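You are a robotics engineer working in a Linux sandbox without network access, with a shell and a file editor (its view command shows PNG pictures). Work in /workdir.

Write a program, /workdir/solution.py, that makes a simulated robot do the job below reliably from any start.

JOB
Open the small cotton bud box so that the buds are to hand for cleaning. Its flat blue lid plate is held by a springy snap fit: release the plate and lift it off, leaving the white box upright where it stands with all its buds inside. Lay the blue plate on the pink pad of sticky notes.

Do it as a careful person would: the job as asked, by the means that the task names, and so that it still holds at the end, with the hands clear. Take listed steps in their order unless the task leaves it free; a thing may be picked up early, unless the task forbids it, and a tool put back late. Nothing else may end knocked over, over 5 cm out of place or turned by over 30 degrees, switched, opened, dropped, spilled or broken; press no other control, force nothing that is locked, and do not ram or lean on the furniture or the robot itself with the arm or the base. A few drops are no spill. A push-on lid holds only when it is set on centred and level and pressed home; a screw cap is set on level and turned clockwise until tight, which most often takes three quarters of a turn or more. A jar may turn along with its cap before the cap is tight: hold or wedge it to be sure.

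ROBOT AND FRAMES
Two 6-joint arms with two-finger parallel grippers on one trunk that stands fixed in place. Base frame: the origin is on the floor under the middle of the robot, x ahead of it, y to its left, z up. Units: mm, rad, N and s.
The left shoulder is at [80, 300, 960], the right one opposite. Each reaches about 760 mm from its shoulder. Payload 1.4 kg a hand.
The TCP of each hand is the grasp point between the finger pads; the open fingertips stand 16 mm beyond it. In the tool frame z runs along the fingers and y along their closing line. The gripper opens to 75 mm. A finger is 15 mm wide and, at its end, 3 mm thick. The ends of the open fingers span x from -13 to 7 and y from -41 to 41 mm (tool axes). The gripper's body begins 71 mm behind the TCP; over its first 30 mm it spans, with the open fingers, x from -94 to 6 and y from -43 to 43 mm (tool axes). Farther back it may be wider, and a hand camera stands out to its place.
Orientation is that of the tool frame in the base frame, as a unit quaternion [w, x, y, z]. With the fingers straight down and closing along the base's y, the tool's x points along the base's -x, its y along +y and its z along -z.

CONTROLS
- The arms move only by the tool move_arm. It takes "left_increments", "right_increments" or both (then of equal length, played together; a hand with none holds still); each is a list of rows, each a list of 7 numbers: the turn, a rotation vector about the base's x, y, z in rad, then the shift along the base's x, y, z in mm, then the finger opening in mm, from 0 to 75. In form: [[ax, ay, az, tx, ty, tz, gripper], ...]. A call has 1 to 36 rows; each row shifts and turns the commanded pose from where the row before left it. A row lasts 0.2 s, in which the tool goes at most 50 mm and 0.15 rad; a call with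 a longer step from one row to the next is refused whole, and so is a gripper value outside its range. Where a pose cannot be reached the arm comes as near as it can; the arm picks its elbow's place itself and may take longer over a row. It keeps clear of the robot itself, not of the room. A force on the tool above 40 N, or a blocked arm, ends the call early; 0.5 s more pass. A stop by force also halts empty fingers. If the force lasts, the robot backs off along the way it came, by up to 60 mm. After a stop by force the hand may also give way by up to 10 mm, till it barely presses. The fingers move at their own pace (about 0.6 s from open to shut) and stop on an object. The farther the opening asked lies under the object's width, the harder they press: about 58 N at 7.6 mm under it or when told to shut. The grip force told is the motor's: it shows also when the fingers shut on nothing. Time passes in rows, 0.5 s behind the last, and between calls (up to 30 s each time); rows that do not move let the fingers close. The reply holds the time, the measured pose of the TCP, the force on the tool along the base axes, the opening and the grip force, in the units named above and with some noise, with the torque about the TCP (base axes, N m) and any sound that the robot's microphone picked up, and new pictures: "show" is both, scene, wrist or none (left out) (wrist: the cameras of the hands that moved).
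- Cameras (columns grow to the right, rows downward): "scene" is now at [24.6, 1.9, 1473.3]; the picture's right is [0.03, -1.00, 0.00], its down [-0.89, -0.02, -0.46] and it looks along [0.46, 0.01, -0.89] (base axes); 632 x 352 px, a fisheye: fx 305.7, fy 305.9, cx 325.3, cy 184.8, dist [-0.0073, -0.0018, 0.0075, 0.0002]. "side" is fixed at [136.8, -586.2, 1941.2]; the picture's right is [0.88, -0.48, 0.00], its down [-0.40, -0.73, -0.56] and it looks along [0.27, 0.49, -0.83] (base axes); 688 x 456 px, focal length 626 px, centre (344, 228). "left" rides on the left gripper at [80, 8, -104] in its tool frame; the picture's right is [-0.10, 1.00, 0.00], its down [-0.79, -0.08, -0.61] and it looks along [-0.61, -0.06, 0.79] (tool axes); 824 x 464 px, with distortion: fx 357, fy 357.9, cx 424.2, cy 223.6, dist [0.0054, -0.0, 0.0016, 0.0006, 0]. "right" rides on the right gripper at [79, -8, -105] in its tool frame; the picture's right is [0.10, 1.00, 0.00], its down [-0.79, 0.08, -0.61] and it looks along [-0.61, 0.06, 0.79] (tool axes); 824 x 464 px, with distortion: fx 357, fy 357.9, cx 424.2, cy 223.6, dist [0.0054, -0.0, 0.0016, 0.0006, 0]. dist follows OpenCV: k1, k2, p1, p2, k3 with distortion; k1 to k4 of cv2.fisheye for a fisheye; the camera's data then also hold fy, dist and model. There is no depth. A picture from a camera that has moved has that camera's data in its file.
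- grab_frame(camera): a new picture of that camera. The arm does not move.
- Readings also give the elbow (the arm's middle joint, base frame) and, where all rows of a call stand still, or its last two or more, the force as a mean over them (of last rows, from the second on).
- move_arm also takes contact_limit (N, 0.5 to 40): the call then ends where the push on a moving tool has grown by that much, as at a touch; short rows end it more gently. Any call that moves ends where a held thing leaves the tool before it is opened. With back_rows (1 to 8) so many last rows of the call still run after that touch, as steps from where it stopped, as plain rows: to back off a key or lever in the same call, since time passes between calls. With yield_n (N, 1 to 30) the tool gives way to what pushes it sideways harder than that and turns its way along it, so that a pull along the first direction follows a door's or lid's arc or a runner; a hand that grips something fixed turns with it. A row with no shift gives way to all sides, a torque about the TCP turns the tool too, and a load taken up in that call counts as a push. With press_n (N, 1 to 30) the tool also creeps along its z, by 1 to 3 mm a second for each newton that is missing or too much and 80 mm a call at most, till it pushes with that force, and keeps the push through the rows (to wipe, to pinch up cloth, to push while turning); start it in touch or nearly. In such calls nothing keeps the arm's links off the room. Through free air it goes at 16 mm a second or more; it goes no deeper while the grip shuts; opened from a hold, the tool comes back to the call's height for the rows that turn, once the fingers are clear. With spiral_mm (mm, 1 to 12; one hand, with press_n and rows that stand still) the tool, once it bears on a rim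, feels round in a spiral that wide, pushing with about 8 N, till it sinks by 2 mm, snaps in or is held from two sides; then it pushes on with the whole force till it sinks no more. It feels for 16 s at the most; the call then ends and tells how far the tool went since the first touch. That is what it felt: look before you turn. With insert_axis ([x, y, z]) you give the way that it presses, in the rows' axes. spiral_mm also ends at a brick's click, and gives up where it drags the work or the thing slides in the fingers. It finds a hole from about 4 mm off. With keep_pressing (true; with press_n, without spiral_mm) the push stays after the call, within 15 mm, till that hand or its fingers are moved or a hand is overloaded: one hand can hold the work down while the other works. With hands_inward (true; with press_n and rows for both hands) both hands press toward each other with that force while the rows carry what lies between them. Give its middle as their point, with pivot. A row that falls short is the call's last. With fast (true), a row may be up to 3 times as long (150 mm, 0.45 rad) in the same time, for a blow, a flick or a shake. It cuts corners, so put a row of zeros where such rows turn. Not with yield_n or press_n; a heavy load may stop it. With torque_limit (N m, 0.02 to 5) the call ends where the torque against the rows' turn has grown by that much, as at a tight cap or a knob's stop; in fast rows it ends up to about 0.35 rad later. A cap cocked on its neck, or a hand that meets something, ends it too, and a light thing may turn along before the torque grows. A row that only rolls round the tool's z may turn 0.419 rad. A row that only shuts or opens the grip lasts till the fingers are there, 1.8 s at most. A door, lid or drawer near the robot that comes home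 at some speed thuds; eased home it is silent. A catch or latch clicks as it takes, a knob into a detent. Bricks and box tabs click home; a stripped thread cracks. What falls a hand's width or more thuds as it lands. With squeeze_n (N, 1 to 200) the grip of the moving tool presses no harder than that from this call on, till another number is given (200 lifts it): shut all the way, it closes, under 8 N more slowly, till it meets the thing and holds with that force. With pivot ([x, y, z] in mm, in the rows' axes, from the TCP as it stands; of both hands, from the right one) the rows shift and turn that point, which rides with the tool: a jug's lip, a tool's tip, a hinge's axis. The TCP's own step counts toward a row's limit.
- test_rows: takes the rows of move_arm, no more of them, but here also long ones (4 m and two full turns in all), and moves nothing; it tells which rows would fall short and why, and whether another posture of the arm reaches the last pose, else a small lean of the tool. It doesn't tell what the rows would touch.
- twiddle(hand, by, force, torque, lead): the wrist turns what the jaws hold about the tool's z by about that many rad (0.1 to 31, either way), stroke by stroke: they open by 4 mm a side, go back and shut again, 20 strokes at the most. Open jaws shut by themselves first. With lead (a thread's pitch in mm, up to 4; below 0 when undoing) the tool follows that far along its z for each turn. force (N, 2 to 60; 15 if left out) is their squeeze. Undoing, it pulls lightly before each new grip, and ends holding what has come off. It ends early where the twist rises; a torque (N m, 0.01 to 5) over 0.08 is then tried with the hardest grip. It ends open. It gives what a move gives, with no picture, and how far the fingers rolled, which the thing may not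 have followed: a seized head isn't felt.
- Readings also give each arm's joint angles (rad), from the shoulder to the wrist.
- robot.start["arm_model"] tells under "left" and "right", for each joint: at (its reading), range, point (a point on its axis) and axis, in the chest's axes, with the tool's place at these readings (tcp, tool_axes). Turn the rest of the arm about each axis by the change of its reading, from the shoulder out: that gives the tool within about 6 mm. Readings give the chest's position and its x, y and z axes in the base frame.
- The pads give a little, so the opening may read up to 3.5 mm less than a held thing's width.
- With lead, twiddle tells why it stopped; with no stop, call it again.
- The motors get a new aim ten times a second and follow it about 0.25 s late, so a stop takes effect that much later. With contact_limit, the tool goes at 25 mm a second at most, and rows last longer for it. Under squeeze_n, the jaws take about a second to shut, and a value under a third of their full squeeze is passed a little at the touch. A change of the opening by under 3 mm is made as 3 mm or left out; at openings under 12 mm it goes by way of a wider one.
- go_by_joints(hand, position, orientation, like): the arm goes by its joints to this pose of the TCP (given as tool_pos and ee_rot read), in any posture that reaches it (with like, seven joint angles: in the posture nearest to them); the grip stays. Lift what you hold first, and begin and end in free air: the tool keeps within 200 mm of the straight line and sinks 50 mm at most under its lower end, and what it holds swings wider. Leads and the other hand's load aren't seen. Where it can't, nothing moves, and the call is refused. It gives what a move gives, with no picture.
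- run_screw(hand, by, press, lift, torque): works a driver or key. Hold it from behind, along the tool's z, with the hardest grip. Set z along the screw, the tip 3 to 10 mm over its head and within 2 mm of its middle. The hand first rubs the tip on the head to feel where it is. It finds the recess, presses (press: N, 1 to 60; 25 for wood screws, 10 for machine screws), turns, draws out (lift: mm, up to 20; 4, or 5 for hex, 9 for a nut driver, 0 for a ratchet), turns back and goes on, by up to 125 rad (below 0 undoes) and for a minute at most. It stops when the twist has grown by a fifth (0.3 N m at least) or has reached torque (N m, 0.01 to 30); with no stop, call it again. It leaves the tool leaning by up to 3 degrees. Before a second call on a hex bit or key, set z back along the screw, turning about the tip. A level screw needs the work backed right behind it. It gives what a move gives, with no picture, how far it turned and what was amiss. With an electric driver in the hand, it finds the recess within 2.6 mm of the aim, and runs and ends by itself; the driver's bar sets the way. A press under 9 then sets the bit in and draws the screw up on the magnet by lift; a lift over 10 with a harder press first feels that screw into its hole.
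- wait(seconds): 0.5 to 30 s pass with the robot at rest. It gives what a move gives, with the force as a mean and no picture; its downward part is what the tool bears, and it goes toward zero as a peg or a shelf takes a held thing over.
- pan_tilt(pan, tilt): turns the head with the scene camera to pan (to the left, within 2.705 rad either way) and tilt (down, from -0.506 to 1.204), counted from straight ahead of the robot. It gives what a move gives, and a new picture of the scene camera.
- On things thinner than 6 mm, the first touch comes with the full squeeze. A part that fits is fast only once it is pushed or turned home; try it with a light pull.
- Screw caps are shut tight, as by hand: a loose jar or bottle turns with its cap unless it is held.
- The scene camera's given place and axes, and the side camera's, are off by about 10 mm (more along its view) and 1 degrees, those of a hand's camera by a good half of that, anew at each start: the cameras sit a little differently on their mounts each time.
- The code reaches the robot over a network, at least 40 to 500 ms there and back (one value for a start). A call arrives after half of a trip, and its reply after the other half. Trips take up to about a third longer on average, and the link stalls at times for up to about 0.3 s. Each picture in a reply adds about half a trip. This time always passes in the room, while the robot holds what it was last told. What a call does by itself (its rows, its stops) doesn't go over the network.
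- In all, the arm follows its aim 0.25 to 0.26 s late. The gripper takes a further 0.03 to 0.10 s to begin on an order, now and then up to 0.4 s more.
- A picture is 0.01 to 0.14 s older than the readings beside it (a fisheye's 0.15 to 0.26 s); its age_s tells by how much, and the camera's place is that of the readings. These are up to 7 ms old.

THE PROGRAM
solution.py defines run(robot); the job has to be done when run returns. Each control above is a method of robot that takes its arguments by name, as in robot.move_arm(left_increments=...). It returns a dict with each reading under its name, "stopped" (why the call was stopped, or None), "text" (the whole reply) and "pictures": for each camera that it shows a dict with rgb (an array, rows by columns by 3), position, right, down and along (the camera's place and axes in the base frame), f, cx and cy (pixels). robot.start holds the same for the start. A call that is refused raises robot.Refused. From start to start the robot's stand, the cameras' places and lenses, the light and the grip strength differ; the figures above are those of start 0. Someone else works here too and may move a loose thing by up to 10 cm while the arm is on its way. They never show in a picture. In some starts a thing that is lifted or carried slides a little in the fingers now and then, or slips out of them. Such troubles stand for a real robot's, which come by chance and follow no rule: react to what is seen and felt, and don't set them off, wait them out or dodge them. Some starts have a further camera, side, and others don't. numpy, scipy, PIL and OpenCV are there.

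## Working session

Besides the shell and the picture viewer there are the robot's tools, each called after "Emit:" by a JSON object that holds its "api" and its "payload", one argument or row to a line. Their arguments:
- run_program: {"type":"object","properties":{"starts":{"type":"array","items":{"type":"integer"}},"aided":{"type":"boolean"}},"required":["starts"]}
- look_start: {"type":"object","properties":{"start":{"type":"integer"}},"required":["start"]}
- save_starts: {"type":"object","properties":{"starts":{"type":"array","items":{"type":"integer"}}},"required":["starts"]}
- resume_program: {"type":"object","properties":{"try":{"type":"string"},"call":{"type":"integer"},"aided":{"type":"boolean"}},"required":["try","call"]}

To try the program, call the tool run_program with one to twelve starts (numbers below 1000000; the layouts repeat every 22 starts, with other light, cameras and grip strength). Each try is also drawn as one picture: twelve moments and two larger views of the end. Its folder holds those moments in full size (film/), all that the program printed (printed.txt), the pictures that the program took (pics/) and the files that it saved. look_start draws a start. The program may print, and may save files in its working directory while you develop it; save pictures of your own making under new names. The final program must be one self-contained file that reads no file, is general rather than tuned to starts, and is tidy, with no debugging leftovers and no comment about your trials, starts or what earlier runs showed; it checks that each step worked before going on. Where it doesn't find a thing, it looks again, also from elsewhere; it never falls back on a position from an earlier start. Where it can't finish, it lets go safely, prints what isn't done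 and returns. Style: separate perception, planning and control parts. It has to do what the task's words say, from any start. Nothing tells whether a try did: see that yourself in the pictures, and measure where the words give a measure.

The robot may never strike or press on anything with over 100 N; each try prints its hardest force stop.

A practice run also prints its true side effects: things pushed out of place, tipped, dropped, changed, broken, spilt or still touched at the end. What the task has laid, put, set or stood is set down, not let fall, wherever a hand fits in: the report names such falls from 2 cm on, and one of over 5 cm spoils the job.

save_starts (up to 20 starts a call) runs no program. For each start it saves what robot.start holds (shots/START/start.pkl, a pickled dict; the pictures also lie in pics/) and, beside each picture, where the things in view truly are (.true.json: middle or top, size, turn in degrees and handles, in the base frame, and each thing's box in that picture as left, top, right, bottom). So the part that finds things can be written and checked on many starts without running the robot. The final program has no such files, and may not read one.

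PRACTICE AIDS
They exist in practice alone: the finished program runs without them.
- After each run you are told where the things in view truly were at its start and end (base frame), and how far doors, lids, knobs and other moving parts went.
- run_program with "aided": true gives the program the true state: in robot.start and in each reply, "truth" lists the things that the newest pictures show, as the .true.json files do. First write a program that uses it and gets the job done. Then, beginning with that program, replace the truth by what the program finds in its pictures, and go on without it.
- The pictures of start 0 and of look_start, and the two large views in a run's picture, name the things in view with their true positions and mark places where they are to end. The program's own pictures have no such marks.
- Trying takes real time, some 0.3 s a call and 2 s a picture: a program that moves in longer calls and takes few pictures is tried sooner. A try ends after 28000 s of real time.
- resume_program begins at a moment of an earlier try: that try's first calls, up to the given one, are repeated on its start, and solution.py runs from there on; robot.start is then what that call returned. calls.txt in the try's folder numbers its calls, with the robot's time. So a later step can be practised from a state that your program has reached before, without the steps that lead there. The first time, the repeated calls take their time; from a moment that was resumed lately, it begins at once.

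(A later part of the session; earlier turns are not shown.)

```bash
cd /workdir; ls; ls runs | tail -20; cat mk.sh; cat src/a_geom.py src/b_perc.py
```

```text
an1.py
body.py
crop.py
devlib.py
geo.py
kin.py
list.py
m0.png
m1.png
mk.sh
mont.py
pics
pnp.py
runs
shots
solution.py
src
start0
t1.py
t2.py
t3.py
t4.py
t5.py
vis.py
013_start0
014_start0
015_start0
016_start0
017_start0
018_start0
019_start0
020_start0
021_start0
022_start0
023_start0
024_start0
025_start1
025_start2
025_start3
025_start4
025_start5
025_start6
025_start7
025_start8
cd /workdir; cat src/a_geom.py src/b_perc.py src/c_arm.py src/z_dev.py ${1:-body.py} > solution.py
import cv2
import numpy as np
from scipy.ndimage import map_coordinates
from scipy.optimize import least_squares
from scipy.spatial.transform import Rotation

# ---------------------------------------------------------------- geometry
# Poses are 4 x 4 matrices; lengths are in mm.

LEVEL_TOOL = np.array([[0., 0., 1.], [0., 1., 0.], [-1., 0., 0.]])  # fingers ahead, camera below


def pose(position=(0, 0, 0), rotation=np.eye(3)):
    result = np.eye(4)
    result[:3, :3], result[:3, 3] = rotation, position
    return result


def turn(vector):
    return Rotation.from_rotvec(vector).as_matrix()


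def turn_between(start, end):
    """Rotation vector, in the outer frame, that leads from one pose to another."""
    return Rotation.from_matrix(end[:3, :3] @ start[:3, :3].T).as_rotvec()


def apply(frame, points):
    return np.asarray(points, float) @ frame[:3, :3].T + frame[:3, 3]


def nudged(frame, shift=(0, 0, 0), spin=(0, 0, 0)):
    """The pose shifted along, and turned in place about, the outer frame's axes."""
    return pose(frame[:3, 3] + shift, turn(spin) @ frame[:3, :3])


def tool_axes(pitch, yaw=0.0, roll=0.0):
    """Tool orientation from degrees: pitch below the level, yaw to the left, roll about the fingers."""
    return Rotation.from_euler("ZYX", [yaw, pitch, roll], degrees=True).as_matrix() @ LEVEL_TOOL


def heading(frame):
    return np.arctan2(frame[1, 0], frame[0, 0])


def block_corners(size):
    """Corners of a block whose top face is centred on the origin."""
    length, width, height = size
    return np.array([(a * length / 2, b * width / 2, z) for z in (0, -height)
                     for a, b in ((-1, -1), (1, -1), (1, 1), (-1, 1))])


# -------------------------------------------------------------- perception

LID_SIZE = (92.0, 68.0, 1.5)
PAD_SIZE = (76.0, 76.0, 10.0)
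FINGERTIP = np.array([5.0, 0.0, 16.0])   # midway between the fingers' ends, in the tool frame
TIP_THICKNESS = 2.6
WORK_SPACE = np.array([[300, -550, 680], [950, 550, 1080]])


class View:
    """A picture with its camera model; `shift` corrects the camera's place."""

    def __init__(self, picture, shift=(0, 0, 0)):
        self.rgb = picture["rgb"].astype(np.float32)
        axes = np.array([picture["right"], picture["down"], picture["along"]], float).T
        self.pose = pose(np.array(picture["position"]) + shift, Rotation.from_matrix(axes).as_matrix())
        self.matrix = np.array([[picture["f"], 0, picture["cx"]],
                                [0, picture.get("fy", picture["f"]), picture["cy"]], [0, 0, 1]], float)
        self.dist = np.array(picture.get("dist", np.zeros(5)), float)
        self.fisheye = picture.get("model") == "fisheye"

    def project(self, points):
        local = apply(np.linalg.inv(self.pose), np.atleast_2d(points))[None]
        model = cv2.fisheye if self.fisheye else cv2
        return model.projectPoints(local, np.zeros(3), np.zeros(3), self.matrix, self.dist)[0].reshape(-1, 2)

    def rays(self, pixels):
        """Directions through these pixels, scaled to a depth of one."""
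        model = cv2.fisheye if self.fisheye else cv2
        flat = model.undistortPoints(np.array(pixels, float).reshape(1, -1, 2), self.matrix, self.dist).reshape(-1, 2)
        return np.column_stack([flat, np.ones(len(flat))]) @ self.pose[:3, :3].T

    def blueness(self):
        """Log of green over red, counted from the picture's usual cast; about 0.5 on the lid."""
        ratio = np.log((self.rgb[..., 1] + 12) / (self.rgb[..., 0] + 12))
        return ratio - np.median(ratio)

    def pinkness(self):
        return -self.blueness()


def sample(image, pixels):
    return map_coordinates(image, [pixels[..., 1], pixels[..., 0]], order=1, mode="nearest")


def patches(colour, level, least_area):
    """Pixel lists of the connected patches in which the colour map exceeds a level."""
    mask = (cv2.GaussianBlur(colour, (0, 0), 0.8) > level).astype(np.uint8)
    count, labels, stats, _ = cv2.connectedComponentsWithStats(mask)
    return [np.argwhere(labels == i)[:, ::-1].astype(float) for i in range(1, count)
            if stats[i, cv2.CC_STAT_AREA] >= least_area]


def varied(guess, view, change):
    """A thing's pose when the camera's pose is off by a turn (rad) and the thing's place by a shift."""
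    eye = view.pose[:3, 3]
    rotation = turn(change[:3])
    return pose(eye + rotation @ (guess[:3, 3] - eye) + change[3:], rotation @ guess[:3, :3])


def visible_corners(view, frame, size):
    """Corners of those faces of a block that face the camera; its underside never shows."""
    eye = apply(np.linalg.inv(frame), view.pose[:3, 3])
    corners = block_corners(size)
    facing = (corners[:, :2] * np.sign(eye[:2]) > 0) & (np.abs(eye[:2]) > np.array(size[:2]) / 2)
    keep = facing.any(1) | ((corners[:, 2] == 0) & (eye[2] > 0))
    return corners[keep] if keep.any() else corners


def fit_extent(view, pixels, size, guess, spread):
    """Pose of a block whose picture reaches as far as the patch in every direction, and the misfit in pixels."""
    angles = np.linspace(0, 2 * np.pi, 24, endpoint=False)
    directions = np.array([np.cos(angles), np.sin(angles)])
    extent = (pixels @ directions).max(0) + 0.5

    def misfit(change):
        frame = varied(guess, view, change)
        return (view.project(apply(frame, visible_corners(view, frame, size))) @ directions).max(0) - extent

    change = least_squares(lambda c: np.r_[misfit(c), c / spread], np.zeros(6), x_scale=spread).x
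    return change, np.sqrt(np.mean(misfit(change) ** 2))


def outline_samples(view, frame, size):
    """Points along a block's outline in the picture (block frame), with their outward normals."""
    corners = visible_corners(view, frame, size)
    pixels = view.project(apply(frame, corners))
    hull = cv2.convexHull(pixels.astype(np.float32), returnPoints=False).ravel()
    points, normals, weights = [], [], []
    for a, b in zip(hull, np.roll(hull, -1)):
        along = pixels[b] - pixels[a]
        length = np.linalg.norm(along)
        if length < 1.5:
            continue
        normal = np.array([along[1], -along[0]]) / length
        normal *= np.sign(normal @ (pixels[a] - pixels.mean(0)))
        parts = np.linspace(3 / length, 1 - 3 / length, int(length / 3)) if length > 12 else [0.5]
        for part in parts:
            points.append(corners[a] + part * (corners[b] - corners[a]))
            normals.append(normal)
            weights.append(1.0 if length > 12 else 2.5)
    return np.array(points), np.array(normals), np.array(weights)


def fit_outline(view, colour, size, guess, change, spread, contrast):
    """Refines a block's pose on the colour edges round it. Gives the change and the share of the outline found."""
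    smooth = cv2.GaussianBlur(colour, (0, 0), 0.7)
    light = view.rgb.mean(2)
    found = 0.0
    for reach in (5.0, 3.5, 2.5, 2.5):
        frame = varied(guess, view, change)
        points, normals, weights = outline_samples(view, frame, size)
        pixels = view.project(apply(frame, points))
        steps = np.arange(-reach, reach + 0.01, 0.25)
        lines = pixels[:, None] + steps[None, :, None] * normals[:, None]
        fall = sample(smooth, lines - normals[:, None]) - sample(smooth, lines + normals[:, None])
        peak = fall.max(1)
        crest = np.clip(fall - 0.6 * peak[:, None], 0, None) + 1e-9
        offsets = (crest * steps).sum(1) / crest.sum(1)
        hidden = sample(light, pixels + 5 * normals) < 0.3 * np.median(light)
        inside = np.all((pixels > 3) & (pixels < np.array(colour.shape[::-1]) - 4), axis=1)
        good = (peak > contrast) & ~hidden & inside
        if good.sum() < 10:
            return change, 0.0
        edges = pixels + offsets[:, None] * normals

        def misfit(c):
            return ((view.project(apply(varied(guess, view, c), points[good])) - edges[good]) * normals[good]).sum(1)

        def cost(c):
            error = misfit(c)
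            return np.r_[weights[good] * error / np.sqrt(1 + np.abs(error) / 0.7), c / spread]

        change = least_squares(cost, change, x_scale=spread).x
        found = np.sum(np.abs(misfit(change)) < 1.0) / len(points)
    return change, found


def locate(view, colour, level, size, guess, degrees, millimetres):
    """Pose of a coloured block that is expected near a guess, or None."""
    spread = np.r_[np.radians(np.broadcast_to(degrees, 3)), np.broadcast_to(millimetres, 3)]
    expected = view.project(apply(guess, block_corners(size)))
    span = np.ptp(expected, axis=0).max()
    best = None
    for pixels in patches(colour, level, span):
        if not 0.45 * span < np.ptp(pixels, axis=0).max() < 2.2 * span:
            continue
        change, error = fit_extent(view, pixels, size, guess, spread)
        if error > 2 + 0.04 * span:
            continue
        change, found = fit_outline(view, colour, size, guess, change, spread, 0.6 * level)
        if found > 0.55 and (best is None or found > best[0]):
            best = found, varied(guess, view, change)
    return None if best is None else best[1]


def camera_shift(view, tool, opening):
    """How far the hand camera sits from its given place (tool axes), told by where it sees the fingertips."""
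    half = np.array([0, (opening + TIP_THICKNESS) / 2, 0])
    light = cv2.GaussianBlur(view.rgb.mean(2), (0, 0), 0.7)
    rays = []
    for tip in (FINGERTIP - half, FINGERTIP + half):
        expected, root = view.project(apply(tool, [tip, tip - [8, 0, 30]]))
        outward = (expected - root) / np.linalg.norm(expected - root)
        corner = np.int32(expected) - 55
        window = light[corner[1]:corner[1] + 110, corner[0]:corner[0] + 110]
        finger, behind = np.percentile(window, [3, 70])
        dark = patches(-window, -(finger + behind) / 2, 150)
        if behind < 1.6 * finger or not dark:
            return None
        pixels = max(dark, key=len) + corner
        reach = pixels @ outward
        end = pixels[reach > reach.max() - 2.0]
        if np.ptp(end, axis=0).max() > 14:
            return None
        rays.append(view.rays([end.mean(0) + 1.2 * outward])[0] @ tool[:3, :3])
    depths = np.linalg.lstsq(np.column_stack([-rays[0], rays[1]]), 2 * half, rcond=None)[0]
    eye = FINGERTIP - (depths[0] * rays[0] + depths[1] * rays[1]) / 2
    shift = eye - apply(np.linalg.inv(tool), view.pose[:3, 3])
    return shift if np.linalg.norm(shift) < 25 else None



def spot(view, colour, level, size):
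    """Rough poses of all level plates of this size that the patches of a colour could be, the likeliest first."""
    eye, found = view.pose[:3, 3], []
    for pixels in patches(colour, level, 80):
        rays = view.rays(pixels)
        if rays[:, 2].max() > -0.08 or pixels.min() < 1 or np.any(pixels.max(0) > np.array(colour.shape[::-1]) - 2):
            continue
        flat = np.float32(1000 * rays[:, :2] / -rays[:, 2:])
        middle, sides, angle = cv2.minAreaRect(flat)
        if sides[0] < sides[1]:
            sides, angle = sides[::-1], angle + 90
        solid = len(pixels) / (cv2.contourArea(cv2.convexHull(np.float32(pixels))) + 1)
        square = cv2.contourArea(cv2.convexHull(flat)) / (sides[0] * sides[1] + 1e-6)
        stretch = abs(np.log(sides[0] / (sides[1] + 1e-6) * size[1] / size[0]))
        if solid < 0.7 or square < 0.8 or stretch > 0.3:
            continue
        scale = np.sqrt(size[0] * size[1] / (sides[0] * sides[1]))
        period = 90 if size[0] == size[1] else 180
        yaw = np.radians((angle + period / 2) % period - period / 2)
        frame = pose(eye + scale * np.r_[middle, -1000], turn([0, 0, yaw]))
        if np.all((WORK_SPACE[0] < frame[:3, 3]) & (frame[:3, 3] < WORK_SPACE[1])):
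            found.append((stretch - square - np.median(sample(colour, pixels)), frame))
    return [frame for _, frame in sorted(found, key=lambda entry: entry[0])]
```

```bash
cd /workdir; cat src/c_arm.py src/z_dev.py
```

```text
# ----------------------------------------------------------------- control

OPEN = 75.0


class Failure(Exception):
    """A step did not work and cannot be repeated."""


class Kinematics:
    """The six moving joints of one arm, from the robot's own model of it."""

    def __init__(self, start, hand):
        model = start["arm_model"][hand]
        self.used = [i for i, axis in enumerate(model["axis"]) if np.any(axis)]
        axes = np.array(model["axis"], float)[self.used]
        self.axes = axes / np.linalg.norm(axes, axis=1, keepdims=True)
        self.points = np.array(model["point"], float)[self.used]
        self.rest = np.array(model["at"], float)[self.used]
        self.low, self.high = np.array(model["range"], float)[self.used].T
        self.chest = pose(start["chest position"], np.array(start["chest axes"], float).T)
        self.tool = pose(model["tcp"], Rotation.from_matrix(np.array(model["tool_axes"]).T).as_matrix())

    def forward(self, angles):
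        """Tool pose and its Jacobian."""
        frame, axes, points = self.chest, [], []
        for axis, point, rotation in zip(self.axes, self.points, turn(self.axes * (angles - self.rest)[:, None])):
            axes.append(frame[:3, :3] @ axis)
            points.append(apply(frame, point))
            frame = frame @ pose(point - rotation @ point, rotation)
        frame = frame @ self.tool
        return frame, np.vstack([np.cross(axes, frame[:3, 3] - np.array(points)).T, np.array(axes).T])

    def inverse(self, target, angles):
        """Joint angles for a tool pose, sought from the given ones, and how far off they leave it."""
        scale = np.array([1, 1, 1, 200, 200, 200.0])
        for _ in range(40):
            frame, jacobian = self.forward(angles)
            error = scale * np.r_[target[:3, 3] - frame[:3, 3], turn_between(frame, target)]
            if np.linalg.norm(error) < 0.01:
                break
            jacobian = scale[:, None] * jacobian
            step = np.linalg.solve(jacobian.T @ jacobian + 4 * np.eye(6), jacobian.T @ error)
            angles = np.clip(angles + step * min(1, 0.3 / np.abs(step).max()), self.low, self.high)
        return angles, np.linalg.norm(error)


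class Link:
    """The robot, with its newest readings."""

    def __init__(self, robot):
        self.robot, self.reply = robot, robot.start
        self.first = robot.start

    def call(self, name, **arguments):
        self.reply = {**self.reply, **getattr(self.robot, name)(**arguments)}
        return self.reply


class Arm:
    """One arm with its gripper and camera. Each joint is commanded ahead by as much as its friction holds it back."""

    FRICTION = np.array([4.5, 17.0, 11.0, 10.0, 7.0, 3.0]) / 1000   # rad

    def __init__(self, link, hand):
        self.link, self.hand = link, hand
        self.model = Kinematics(link.reply, hand)
        self.command = self.tool()
        self.opening = OPEN
        self.shift = np.zeros(3)
        self.lag = np.array([-self.FRICTION, self.FRICTION])

    def read(self, name):
        return self.link.reply[f"{self.hand}_{name}"]

    def tool(self):
        w, x, y, z = self.read("ee_rot")
        return pose(self.read("tool_pos"), Rotation.from_quat([x, y, z, w]).as_matrix())

    def angles(self, frame=None):
        near = np.array(self.read("joint angles"))[self.model.used]
        return self.model.inverse(self.tool() if frame is None else frame, near)[0]

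    def look(self):
        picture = self.link.call("grab_frame", camera=self.hand)["pictures"][self.hand]
        return View(picture, self.tool()[:3, :3] @ self.shift)

    def send(self, commands, **options):
        """Plays commanded poses, one a row. Tells whether all of them were played."""
        rows, last = [], self.command
        for command in commands:
            spin, shift = turn_between(last, command), command[:3, 3] - last[:3, 3]
            parts = int(max(np.linalg.norm(spin) / 0.145, np.linalg.norm(shift) / 48)) + 1
            rows += [[*map(float, spin / parts), *map(float, shift / parts), self.opening]] * parts
            last = command
        for first in range(0, len(rows), 36):
            if self.link.call("move_arm", **{f"{self.hand}_increments": rows[first:first + 36]}, **options)["stopped"]:
                self.command = self.tool()
                return False
        self.command = last
        return True

    def joint_path(self, target, step):
        """Joint angles along the straight way to a pose, from where the tool is."""
        start, angles = self.tool(), [self.angles()]
        shift, spin = target[:3, 3] - start[:3, 3], turn_between(start, target)
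        count = int(max(np.linalg.norm(shift), 250 * np.linalg.norm(spin)) / step) + 1
        for part in np.arange(1, count + 1) / count:
            found, error = self.model.inverse(nudged(start, part * shift, part * spin), angles[-1])
            if error > 1:
                raise Failure(f"the {self.hand} hand cannot reach {np.round(target[:3, 3])}")
            angles.append(found)
        return np.array(angles)

    def move(self, target, step=25.0, **options):
        """Straight to a pose, `step` mm a row."""
        path = self.joint_path(target, step)
        side, commands = np.zeros(6), []
        for before, angles in zip(path, path[1:]):
            side = np.clip(side + (angles - before) / 0.0012, -1, 1)
            commands.append(self.model.forward(angles + self.lag.mean(0) + side * np.diff(self.lag, axis=0)[0] / 2)[0])
        if not self.send(commands + commands[-1:], **options):
            return False
        self.learn_lag(path[0], side)
        return True

    def learn_lag(self, before, side):
        angles = self.angles()
        behind = self.angles(self.command) - angles
        for joint in np.flatnonzero(np.abs(side) == 1):
            index = int(side[joint] > 0)
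            surprise = behind[joint] - self.lag[index, joint]
            moved = (angles[joint] - before[joint]) * side[joint] > 0.001
            if moved or surprise * side[joint] > 0:
                self.lag[index, joint] += np.clip(0.6 * surprise, -0.006, 0.006)

    def miss(self, target):
        """How far the tool is from a pose; a degree counts as 1.5 mm."""
        tool = self.tool()
        return max(np.linalg.norm(target[:3, 3] - tool[:3, 3]), 86 * np.linalg.norm(turn_between(tool, target)))

    def reach(self, target, step=25.0, within=1.0, tries=5):
        """Moves, and corrects until the tool is read at the pose."""
        for _ in range(tries):
            if self.miss(target) < within:
                break
            if not self.move(target, step):
                raise Failure(f"the {self.hand} arm was stopped: {self.link.reply['stopped']}")
            step = min(step, 4.0)

    def grip(self, opening, squeeze=200, rows=1):
        self.opening = float(opening)
        self.send([self.command] * rows, squeeze_n=squeeze)


    STIFFNESS = np.array([80.0, 80.0, 80.0, 10.0, 10.0, 10.0])   # N m / rad

    def bear(self, target, force, rows=5, **options):
        """Commands the pose plus what makes the soft joints press there with a force (N, base axes)."""
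        angles = self.angles(target)
        give = self.model.forward(angles)[1][:3].T @ np.array(force) / 1000 / self.STIFFNESS
        start, end = self.angles(self.command), angles + self.lag.mean(0) + give
        return self.send([self.model.forward(start + (end - start) * (i + 1) / rows)[0] for i in range(rows)], **options)

import pickle
np.set_printoptions(precision=1,suppress=True,linewidth=170)
LOG=[]
def ypr(T):
    y,p,r=Rotation.from_matrix(T[:3,:3]@LEVEL_TOOL.T).as_euler('ZYX',degrees=True); return np.array([p,y,r])
def show(arm,tag,L=None):
    T=arm.tool(); extra=''
    if L is not None:
        rel=np.linalg.inv(L)@T; extra=f' rel {rel[:3,3]} {ypr(rel)}'
    rep=arm.link.reply
    q=arm.angles(); LOG.append((arm.hand,arm.angles(arm.command)-q,arm.model.forward(q)[1],arm.read('wrist_force'),arm.read('moment'))); pickle.dump(LOG,open('log.pkl','wb'))
    snd=[l for l in rep['text'].split('\n') if not l.startswith(('left','right','time_s','chest','head'))]
    print(f"{tag} {arm.hand} t{rep['time_s']} {T[:3,3]} {ypr(T)}{extra} F{arm.read('wrist_force')} w{arm.read('grip_width')} g{arm.read('grip_force')}",rep['stopped'] or '',snd or '')
def truth(link,names=('cotton bud box','cotton bud box lid','beige toner tub')):
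    r=link.call('grab_frame',camera='side' if 'side' in link.first['pictures'] else 'scene')
    tr=r.get('truth') or []
    if isinstance(tr,dict): tr=tr.get('things',[])
    print('      ',' | '.join(f"{t['name'][-7:]} {t['centre']} y{t.get('yaw')} t{t.get('tilt')}" for t in tr if t['name'] in names))
    return {t['name']:t for t in tr}
def snap(arm,name):
    v=arm.look(); pickle.dump(dict(pic=arm.link.reply['pictures'][arm.hand],tool=arm.tool(),shift=arm.shift,w=arm.read('grip_width')),open(name+'.pkl','wb')); return v
def see_lid(arm,L,deg,mm,name='v'):
    v=snap(arm,name); N=locate(v,v.blueness(),0.2,LID_SIZE,L,deg,mm)
    if N is None: print('   lid not found',name); return L
    print('   lid',name,N[:3,3],np.degrees(turn_between(np.eye(4),N))); return N
def setup(robot):
    link=Link(robot); A=Arm(link,'left'); B=Arm(link,'right')
    link.call('pan_tilt',pan=0.05,tilt=0.8)
    c=np.array(truth(link)['cotton bud box lid']['centre'])
    for arm,s in ((A,1),(B,-1)):
        arm.move(pose((420,300*s,980),tool_axes(70)))
        arm.move(pose((560,230*s,1080),tool_axes(15,-10*s)))
        v=snap(arm,'cal'+arm.hand); arm.shift=camera_shift(v,arm.tool(),arm.read('grip_width')); print(arm.shift)
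    return link,A,B,c
def align(A,L,rel,step=10,name='al',tol=1.3):
    for i in range(4):
        A.reach(L@rel,step); L=see_lid(A,L,(1.5,0.5,0.5),4,name)
        if A.miss(L@rel)<tol*2 and abs((np.linalg.inv(L)@A.tool())[1,3]-rel[1,3])<tol: break
    show(A,'aligned',L); return L
def save_state(link,arms,name='state',**kw):
    start={k:v for k,v in link.first.items() if k!='pictures'}; start['pictures']={k:None for k in link.first['pictures']}
    pickle.dump(dict(start=start,arms={a.hand:(a.command,a.shift,a.lag,a.opening) for a in arms},kw=kw,reply={k:v for k,v in link.reply.items() if k!='pictures'}),open(name+'.pkl','wb'))
    print('saved',name,'at t',link.reply['time_s'])
def load_state(robot,path):
    S=pickle.load(open('/workdir/runs/'+path,'rb')); link=Link(robot); link.first=S['start']; link.reply={**S['start'],**S['reply'],**robot.start}; arms=[]
    for h in ('left','right'):
        a=Arm(link,h); a.command,a.shift,a.lag,a.opening=S['arms'][h]; arms.append(a)
    return link,arms[0],arms[1],S['kw']
def raw(arm,rows,**o):
    rows=[[*map(float,r),float(arm.opening)] if len(r)==6 else [*map(float,r)] for r in rows]
    r=arm.link.call('move_arm',**{arm.hand+'_increments':rows},**o)
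    for q in rows: arm.command=nudged(arm.command,q[3:6],q[:3])
    if r['stopped']: arm.command=arm.tool()
    return r
def about(T,point,spin):
    p=apply(T,point); R=turn(spin); return pose(p+R@(T[:3,3]-p),R@T[:3,:3])
def push(arm,target,force,moment=(0,0,0),rows=3,**o):
    q=arm.angles(target); J=arm.model.forward(q)[1]
    give=(J[:3].T@np.array(force)/1000+J[3:].T@np.array(moment))/arm.STIFFNESS
    start,end=arm.angles(arm.command),q+arm.lag.mean(0)+give
    ok=arm.send([arm.model.forward(start+(end-start)*(i+1)/rows)[0] for i in range(rows)],**o)
    print('   cmd-meas',arm.command[:3,3]-arm.tool()[:3,3],np.degrees(turn_between(arm.tool(),arm.command)),'M',arm.read('moment'))
    return ok
```

```bash
cd /workdir; cat body.py; echo ------; cat geo.py; echo ------; cat t4.py; echo -----; cat mont.py crop.py; for r in 018 022 023 024; do echo == $r; cat runs/${r}_start0/printed.txt | cut -c1-220; done
```

```text
def run(robot):
    link=Link(robot); A=Arm(link,'left'); B=Arm(link,'right')
    r=link.call('pan_tilt',pan=0.0,tilt=0.85); r=link.call('grab_frame',camera='scene')
    pickle.dump(dict(pic=r['pictures']['scene'],truth=r['truth']),open('scene.pkl','wb'))
    t=truth(link,('cotton bud box lid','sticky notes')); c=np.array(t['cotton bud box lid']['centre']); p=np.array(t['sticky notes']['centre']); L=pose(c+(0,0,2))
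    for arm,s in ((A,1),(B,-1)):
        arm.move(pose((420,300*s,980),tool_axes(70)))
        arm.move(pose((560,230*s,1080),tool_axes(15,-10*s)))
        v=snap(arm,'cal'+arm.hand); sh=camera_shift(v,arm.tool(),arm.read('grip_width')); print(sh)
        if sh is not None: arm.shift=sh
    B.opening=0.
    R=tool_axes(12,48,75)
    B.move(L@pose(np.array([-70,-90,85])-R@[5,0,16],R)); LB=see_lid(B,L,4,25,'b0'); truth(link,('cotton bud box lid','sticky notes'))
    B.move(LB@pose(np.array([-55,-62,45])-R@[5,0,16],R)); LB=see_lid(B,LB,2,8,'b1'); truth(link,('cotton bud box lid','sticky notes'))
    B.move(LB@pose(np.array([-30,-150,45])-R@[5,0,16],R))
    A.move(L@pose((-150,0,110),tool_axes(42))); LA=see_lid(A,L,4,25,'a0'); truth(link,('cotton bud box lid','sticky notes'))
    A.move(LA@pose((-115,0,65),tool_axes(36))); LA=see_lid(A,LA,2,8,'a1'); truth(link,('cotton bud box lid','sticky notes'))
    A.move(pose(p+(-45,0,150),tool_axes(50))); snap(A,'p0')
    A.move(pose(p+(-45,0,80),tool_axes(42))); snap(A,'p1'); truth(link,('cotton bud box lid','sticky notes'))
------
import pickle
for f in 'a_geom b_perc c_arm'.split(): exec(open(f'src/{f}.py').read())
from scipy.spatial import cKDTree
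np.set_printoptions(precision=1,suppress=True,linewidth=170)
S=pickle.load(open('shots/0/start.pkl','rb')); KK={h:Kinematics(S,h) for h in ('left','right')}
def finger(w,s,n=18):
    P=[]
    for z in np.r_[16,15,14,13,np.linspace(12,-68,n)]:
        xl=5-(16-z)*0.12; xu=np.interp(-z,[-16,22,40,55,68],[-7,-45,-62,-80,-85]); th=np.interp(-z,[-16,0,40,68],[2.6,7,24,32])
        for x in np.linspace(xu,xl,7):
            for y in (0,th): P.append((x,s*(w/2+y),z))
    return np.array(P)
def boxp(lo,hi,n=6):
    g=np.stack(np.meshgrid(*[np.linspace(a,b,n) for a,b in zip(lo,hi)]),-1).reshape(-1,3); return g
def handpts(w):
    cam=boxp((68,-18,-120),(94,18,-100),4); stalk=np.linspace((-10,0,-140),(75,0,-115),12)
    a=np.linspace(0,6.28,14); cyl=np.array([(-43+33*np.cos(t),33*np.sin(t),z) for t in a for z in np.linspace(-100,-200,8)])
    return np.vstack([finger(w,1),finger(w,-1),boxp((-94,-43,-101),(6,43,-71),9),cam,stalk,cyl])
def reach(h,T):
    K=KK[h]; q,e=K.inverse(T,np.array([0.4,0.9,1.3,-0.3,1.6,0])); 
    return e,q
def ramp(P):
    # side = +y; wall at the least y
    y0=P[:,1].min(); lead=P[np.argmin(P[:,1])]
    from scipy.spatial import ConvexHull
    Q=P[P[:,1]<y0+25][:,1:]; h=Q[ConvexHull(Q).vertices]
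    for a,b in zip(h,np.roll(h,-1,0)):
        if (a[0]-y0-0.9)*(b[0]-y0-0.9)<=0 and b[0]<a[0]:
            return np.degrees(np.arctan2(a[1]-b[1],a[0]-b[0])),lead
    return None,lead
if __name__=='__main__':
    TA=pose((-34,0,-5),tool_axes(12,0,-8)); PA=apply(TA,handpts(69)); tree=cKDTree(PA)
    for c in [(730,20,934),(680,70,934)]: print('A',reach('right',pose(c)@TA))
    for roll,w in [(0,0),(-45,0),(-70,0),(-90,0),(45,0),(70,0),(90,0),(-90,20),(90,20)]:
      for yaw in (-45,-55,-65,-75):
        for pitch in (0,12):
            R=tool_axes(pitch,yaw,roll); P=handpts(w)@R.T
            F=(np.vstack([finger(w,1),finger(w,-1)]) if w==0 else finger(w,1 if roll<0 else -1))@R.T
            sl,lead=ramp(F); t=np.array([8,33,-6])-lead; P=P+t
            tub=P[(abs(P[:,0])<72)&(abs(P[:,1])<60)][:,2].min()+24
            e,q=reach('left',pose((730,20,934))@pose(t,R))
            print(roll,w,yaw,pitch,'ramp %.0f'%sl,'clear %.0f'%tree.query(P)[0].min(),'tub %.0f'%tub,'low %.0f'%(P[:,2].min()+134),'err %.0f elbow %.2f'%(e,q[2]))
------
exec(open('geo.py').read().split("if __name__")[0])
def reach2(h,T):
    best=(1e9,None)
    for q0 in ([0.4,0.9,1.3,-0.3,1.6,0],[0,0.9,1.0,0,2.2 if h=='left' else 0.8,-1.5 if h=='left' else 1.5]):
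        q,e=KK[h].inverse(T,np.array(q0,float))
        if e<best[0]: best=(e,q)
    return best
TA=pose((-57,0,-16),tool_axes(14)); PA=apply(TA,handpts(66)); tree=cKDTree(PA)
for roll in (90,70,50,0):
 for pitch in (0,10):
  for yaw in (45,52,60):
    for x in (0,25):
      out=[]
      for s,h in ((1,'right'),(-1,'left')):
        R=tool_axes(pitch,yaw*s,roll*s); T=pose(np.array([x,-33*s,-11])-R@[5,0,16],R)
        out.append(h[0]+' '+' '.join('%3.0f/%.2f'%((lambda r:(r[0],r[1][2]))(reach2(h,pose(c)@T))) for c in [(680,70,934),(730,20,934),(680,20,934)]))
      print(roll,pitch,yaw,x,'clear %.0f'%tree.query(apply(T,handpts(15)))[0].min(),*out)
-----
import sys, cv2, numpy as np
# mont.py out cols [flags r=rot180, gN gamma] files...
out=sys.argv[1]; cols=int(sys.argv[2]); fl=sys.argv[3]; fs=sys.argv[4:]
ims=[]
for f in fs:
    i=cv2.imread(f)
    if 'r' in fl and ('left' in f or 'right' in f): i=i[::-1,::-1].copy()
    if 'g' in fl: i=(255*(i/255.)**0.6).astype(np.uint8)
    i=cv2.resize(i,(824,464),interpolation=cv2.INTER_CUBIC) if i.shape[:2]!=(464,824) else i
    cv2.putText(i,f.split('/')[-1],(5,15),0,0.5,(0,255,255),1)
    ims.append(i)
while len(ims)%cols: ims.append(np.zeros_like(ims[0]))
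m=np.vstack([np.hstack(ims[r:r+cols]) for r in range(0,len(ims),cols)])
if 'h' in fl: m=cv2.resize(m,None,fx=0.6,fy=0.6,interpolation=cv2.INTER_AREA)
cv2.imwrite(out,m)
import sys,cv2,numpy as np
# crop.py out x0 y0 x1 y1 scale cols files (hand pictures are turned upright first)
out=sys.argv[1]; x0,y0,x1,y1=map(int,sys.argv[2:6]); s=float(sys.argv[6]); cols=int(sys.argv[7]); ims=[]
for f in sys.argv[8:]:
    i=cv2.imread(f)
    if 'left' in f or 'right' in f: i=i[::-1,::-1]
    i=cv2.resize(i[y0:y1,x0:x1],None,fx=s,fy=s,interpolation=cv2.INTER_CUBIC); i=(255*(i/255.)**0.7).astype(np.uint8)
    cv2.putText(i,f.split('/')[-1],(5,15),0,0.5,(0,255,255),1); ims.append(i)
while len(ims)%cols: ims.append(np.zeros_like(ims[0]))
cv2.imwrite(out,np.vstack([np.hstack(ims[r:r+cols]) for r in range(0,len(ims),cols)]))
== 018
grip left t58.7 [620.1  65.  932.6] [ 7.3  0.3 -5.2] rel [-61.8  -1.5 -15.5] [ 8.9 -0.1 -0.1] F[1.8, -0.8, -0.5] w65.7 g14.9  
       bud box [680.0, 69.0, 921.0] y1.0 t0 | box lid [680.0, 69.0, 932.0] y1.0 t0 | ner tub [680.0, 70.0, 853.0] y0.0 t0
grip left t60.1 [619.9  64.8 932.5] [ 7.3  0.3 -5.2] rel [-62.   -1.7 -15.6] [ 8.9 -0.1 -0.1] F[1.7, -0.4, -0.3] w65.3 g37.9  
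       bud box [680.0, 69.0, 921.0] y1.0 t0 | box lid [680.0, 69.0, 932.0] y1.0 t0 | ner tub [680.0, 70.0, 853.0] y0.0 t0
saved state at t 60.1
== 022
   cmd-meas [ -6.8   3.8 -19.4] [2.  4.1 0.1] M [-0.11, -0.27, -0.1]
f2.0 d1 left t62.4 [620.6  64.9 931.2] [ 7.9  0.3 -5. ] rel [-61.3  -1.5 -16.9] [ 9.4 -0.1  0.1] F[-3.3, 1.9, 0.6] w65.1 g57.3  
       bud box [681.0, 69.0, 921.0] y1.0 t0 | box lid [681.0, 69.0, 932.0] y1.0 t0 | ner tub [680.0, 70.0, 853.0] y0.0 t0
   cmd-meas [-16.3   6.8 -41.6] [ 4.3  8.3 -0.2] M [0.0, -0.43, 0.07]
f4.0 d2 left t63.7 [621.8  65.8 930. ] [ 8.5  0.2 -5.1] rel [-60.1  -0.5 -18. ] [10.1 -0.2  0. ] F[-0.3, -0.6, 1.0] w65.1 g56.9  
       bud box [681.0, 69.0, 921.0] y1.0 t0 | box lid [681.0, 69.0, 932.0] y1.0 t0 | ner tub [680.0, 70.0, 853.0] y0.0 t0
   lid not found b1
b right t70.3 [660.1 -26.8 955.5] [ 3.7 54.1 79.4] rel [-19.9 -95.8  21.5] [ 3.7 54.1 79.4] F[-0.3, -0.3, 2.1] w0.0 g42.7  
   lid not found b2
b right t74.6 [660.1  -2.3 928.5] [ 3.9 54.  79.8] rel [-19.9 -71.3  -5.5] [ 3.9 54.  79.8] F[-5.3, -1.7, 3.5] w0.0 g43.0  
   lid not found b3
       bud box [681.0, 69.0, 921.0] y1.0 t0 | box lid [681.0, 69.0, 932.0] y1.0 t0 | ner tub [680.0, 70.0, 853.0] y0.0 t0
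saved state at t 74.6
to -45 right t76.8 [665.7   7.7 930.8] [ 3.8 54.1 79.7] rel [-14.3 -61.3  -3.2] [ 3.8 54.1 79.7] F[-5.1, -1.7, 0.6] w0.0 g42.9  
     tip [ -9.  -45.5  -5.2]
 left t76.8 [621.6  65.6 930. ] [ 8.7  0.3 -5. ] rel [-60.3  -0.7 -18. ] [10.3 -0.1  0.1] F[1.2, 0.3, 1.2] w65.1 g57.5  
to -38 right t78.6 [667.   13.6 928.1] [ 3.6 53.5 80. ] rel [-13.  -55.4  -5.9] [ 3.6 53.5 80. ] F[-6.0, -1.3, 2.4] w0.0 g43.2  
     tip [ -7.5 -39.7  -7.8]
 left t78.6 [621.6  65.7 930. ] [ 8.8  0.3 -5. ] rel [-60.3  -0.6 -18. ] [10.3 -0.1  0.1] F[-0.1, -0.7, 1.9] w65.1 g57.5  
to -34 right t80.2 [667.8  15.1 925.9] [ 3.9 53.3 79.9] rel [-12.2 -53.9  -8.1] [ 3.9 53.3 79.9] F[-5.6, -2.4, 1.7] w0.0 g42.5  
     tip [ -6.6 -38.2 -10.1]
 left t80.2 [621.6  65.8 930. ] [ 8.8  0.3 -5. ] rel [-60.3  -0.5 -18. ] [10.3 -0.1  0.1] F[0.1, 0.3, 2.8] w65.1 g57.6  
to -31 right t81.8 [668.8  16.3 925.3] [ 4.3 53.  80. ] rel [-11.2 -52.7  -8.7] [ 4.3 53.  80. ] F[0.2, -1.8, 1.2] w0.0 g42.8  
     tip [ -5.6 -37.  -10.8]
 left t81.8 [621.7  65.9 930. ] [ 8.8  0.3 -5. ] rel [-60.2  -0.4 -18. ] [10.3 -0.1  0.1] F[0.5, -0.1, 2.4] w65.1 g56.6  
       bud box [681.0, 69.0, 921.0] y1.0 t0 | box lid [681.0, 69.0, 932.0] y1.0 t0 | ner tub [680.0, 70.0, 853.0] y0.0 t0
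saved state2 at t 81.8
== 023
in right t84.3 [670.7  19.9 922.6] [ 4.1 52.5 80.1] rel [ -9.3 -49.1 -11.4] [ 4.1 52.5 80.1] F[-5.1, -4.2, 2.6] w0.0 g42.7  
w4 right t85.4 [670.1  20.8 922.2] [ 4.2 52.5 80. ] rel [ -9.9 -48.2 -11.8] [ 4.2 52.5 80. ] F[-4.2, -3.5, 1.4] w4.0 g0.2  
 left t85.4 [622.1  68.  929.9] [ 8.9  0.8 -5.1] rel [-59.8   1.7 -17.9] [10.4  0.5  0.1] F[0.6, -0.1, 1.7] w65.1 g57.0  
       bud box [682.0, 74.0, 921.0] y2.0 t0 | box lid [682.0, 74.0, 932.0] y2.0 t0 | ner tub [680.0, 70.0, 853.0] y0.0 t0
w8 right t86.9 [670.1  21.1 922.5] [ 4.  52.7 80.2] rel [ -9.9 -47.9 -11.5] [ 4.  52.7 80.2] F[-5.5, -4.8, 1.4] w7.9 g0.1  
 left t86.9 [622.1  68.3 929.9] [ 8.9  0.9 -5. ] rel [-59.8   2.  -17.9] [10.4  0.6  0.2] F[-0.2, 0.2, 2.6] w65.1 g57.2  
       bud box [682.0, 75.0, 921.0] y2.0 t0 | box lid [682.0, 75.0, 932.0] y2.0 t0 | ner tub [680.0, 70.0, 853.0] y0.0 t0
w12 right t88.4 [669.9  21.2 921.8] [ 4.3 52.6 80.1] rel [-10.1 -47.8 -12.2] [ 4.3 52.6 80.1] F[-3.7, -3.9, 0.9] w12.0 g0.2  ['heard: pop']
 left t88.4 [622.1  68.7 929.7] [ 8.9  1.  -5. ] rel [-59.8   2.4 -18.1] [10.4  0.7  0.1] F[0.3, -0.5, 2.2] w65.1 g57.2  ['heard: pop']
       bud box [682.0, 75.0, 921.0] y2.0 t0 | box lid [682.0, 76.0, 932.0] y2.0 t1 | ner tub [680.0, 70.0, 853.0] y0.0 t0
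w16 right t89.9 [669.   24.6 926.3] [ 3.7 53.2 79.6] rel [-11.  -44.4  -7.7] [ 3.7 53.2 79.6] F[-2.9, -3.7, 2.1] w15.9 g0.2  
 left t89.9 [622.2  69.2 929.7] [ 8.9  1.1 -5. ] rel [-59.7   2.9 -18. ] [10.4  0.8  0.2] F[-0.2, 0.1, 2.4] w65.1 g57.1  
       bud box [682.0, 76.0, 921.0] y2.0 t0 | box lid [682.0, 77.0, 936.0] y1.0 t6 | ner tub [680.0, 70.0, 853.0] y0.0 t0
w20 right t91.2 [668.9  25.  927. ] [ 3.3 53.2 79.6] rel [-11.1 -44.   -7. ] [ 3.3 53.2 79.6] F[-2.4, -2.6, 1.2] w19.9 g0.0  
 left t91.2 [622.3  69.2 929.9] [ 8.9  1.1 -5. ] rel [-59.6   2.9 -17.8] [10.4  0.8  0.2] F[-0.1, -0.2, 2.2] w65.1 g56.4  
       bud box [682.0, 76.0, 921.0] y2.0 t0 | box lid [682.0, 77.0, 937.0] y1.0 t10 | ner tub [680.0, 71.0, 853.0] y0.0 t0
w24 right t92.5 [669.   25.4 929.2] [ 2.9 53.1 79.5] rel [-11.  -43.6  -4.8] [ 2.9 53.1 79.5] F[2.2, -2.1, 0.6] w23.9 g0.1  
 left t92.5 [622.4  69.3 929.9] [ 8.9  1.2 -4.9] rel [-59.5   3.  -17.8] [10.4  0.9  0.2] F[1.1, -0.5, 2.6] w65.1 g57.4  
       bud box [682.0, 77.0, 921.0] y2.0 t0 | box lid [682.0, 78.0, 939.0] y1.0 t14 | ner tub [680.0, 71.0, 853.0] y0.0 t0
saved state at t 92.5
w18 right t94.1 [668.8  25.3 928.4] [ 3.  53.1 79.4] rel [-11.2 -43.7  -5.6] [ 3.  53.1 79.4] F[-2.0, -3.0, 1.1] w17.9 g0.1  
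       bud box [682.0, 77.0, 921.0] y2.0 t0 | box lid [682.0, 78.0, 937.0] y1.0 t10 | ner tub [680.0, 71.0, 853.0] y0.0 t0
w12 right t95.4 [668.6  25.  924.3] [ 3.7 53.2 79.9] rel [-11.4 -44.   -9.7] [ 3.7 53.2 79.9] F[-4.1, -2.5, 2.2] w12.0 g0.6  
       bud box [682.0, 77.0, 921.0] y2.0 t0 | box lid [681.0, 76.0, 935.0] y-4.0 t3 | ner tub [680.0, 71.0, 853.0] y0.0 t0
w6 right t96.7 [669.3  25.1 927. ] [ 3.2 53.1 79.7] rel [-10.7 -43.9  -7. ] [ 3.2 53.1 79.7] F[-3.2, -3.7, 0.6] w5.9 g0.6  
       bud box [682.0, 78.0, 921.0] y3.0 t0 | box lid [681.0, 76.0, 935.0] y-3.0 t2 | ner tub [680.0, 71.0, 853.0] y0.0 t0
== 024
relax right t90.9 [669.5  23.9 926.6] [ 3.7 53.1 79.7] rel [-10.5 -45.1  -7.4] [ 3.7 53.1 79.7] F[-2.2, -1.1, 1.2] w15.9 g0.4  
       bud box [682.0, 76.0, 921.0] y2.0 t0 | box lid [682.0, 77.0, 936.0] y1.0 t6 | ner tub [680.0, 70.0, 853.0] y0.0 t0
   cmd-meas [-0.8 -1.8  0.6] [ 0.1  0.1 -0.1] M [-0.02, 0.04, 0.01]
relax left t92.4 [623.1  71.9 931.8] [ 8.7  1.5 -5. ] rel [-58.7   5.4 -15.7] [10.1  1.2  0.2] F[-2.4, 1.1, 0.7] w65.1 g57.3  
       bud box [682.0, 77.0, 921.0] y2.0 t0 | box lid [682.0, 77.0, 936.0] y1.0 t5 | ner tub [680.0, 70.0, 853.0] y0.0 t0
open left t93.7 [622.8  71.4 932. ] [ 8.7  1.7 -5. ] rel [-61.3   0.7 -15.6] [10.1  0.2  0.2] F[-2.8, 2.1, 1.1] w75.0 g0.0  
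       bud box [682.0, 80.0, 921.0] y1.0 t0 | box lid [682.0, 81.0, 936.0] y-1.0 t6 | ner tub [680.0, 71.0, 853.0] y0.0 t0
up left t102.5 [624.2  73.3 951.4] [20.4  0.7 -5.5] rel [-59.3   0.8   3.9] [21.9  0.3 -0. ] F[1.9, -2.0, 1.3] w75.0 g0.0  
       bud box [686.0, 81.0, 921.0] y1.0 t0 | box lid [685.0, 83.0, 936.0] y-3.0 t5 | ner tub [680.0, 71.0, 853.0] y0.0 t0
in left t109.8 [642.3  72.7 947.9] [21.2  0.  -5.1] rel [-41.4  -0.2  -0.2] [22.7 -0.3  0.4] F[-7.6, 1.1, 0.4] w75.0 g0.1  
 right t109.8 [674.1  22.6 926.4] [ 3.7 51.2 79.6] rel [ -5.9 -46.4  -7.6] [ 3.7 51.2 79.6] F[2.9, -0.3, -1.0] w15.9 g0.0  
       bud box [702.0, 78.0, 921.0] y-5.0 t0 | box lid [702.0, 78.0, 933.0] y-7.0 t1 | ner tub [680.0, 71.0, 853.0] y0.0 t0
grip left t112.8 [649.2  80.9 952.8] [19.7  1.3 -5.9] rel [-34.    7.3   5.2] [21.1  0.9 -0.4] F[-4.8, 1.4, 0.2] w54.0 g0.1  
       bud box [707.0, 81.0, 921.0] y-11.0 t0 | box lid [707.0, 82.0, 934.0] y-13.0 t1 | ner tub [680.0, 71.0, 853.0] y0.0 t0
lift left t115.4 [652.1  82.9 969.2] [19.   1.6 -6.4] rel [-30.6   7.7  21.7] [20.4  1.1 -1. ] F[-0.3, 0.6, -1.8] w54.0 g0.1  
       bud box [707.0, 82.0, 921.0] y-12.0 t0 | box lid [707.0, 83.0, 934.0] y-14.0 t1 | ner tub [680.0, 71.0, 853.0] y0.0 t0
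back right t118.5 [660.6  -8.8 936.2] [ 4.2 52.9 80.4] rel [-19.4 -77.8   2.2] [ 4.2 52.9 80.4] F[5.9, 2.8, -1.9] w15.9 g0.0  
       bud box [707.0, 82.0, 921.0] y-12.0 t0 | box lid [707.0, 83.0, 934.0] y-14.0 t1 | ner tub [680.0, 71.0, 853.0] y0.0 t0
lift left t120.8 [642.9  86.  997.5] [18.5  2.4 -6.5] rel [-39.    8.6  50.4] [19.8  1.8 -1.1] F[3.9, -2.1, -0.6] w54.0 g0.0  
       bud box [707.0, 82.0, 921.0] y-12.0 t0 | box lid [707.0, 83.0, 934.0] y-14.0 t1 | ner tub [680.0, 71.0, 853.0] y0.0 t0
saved state at t 120.8
```

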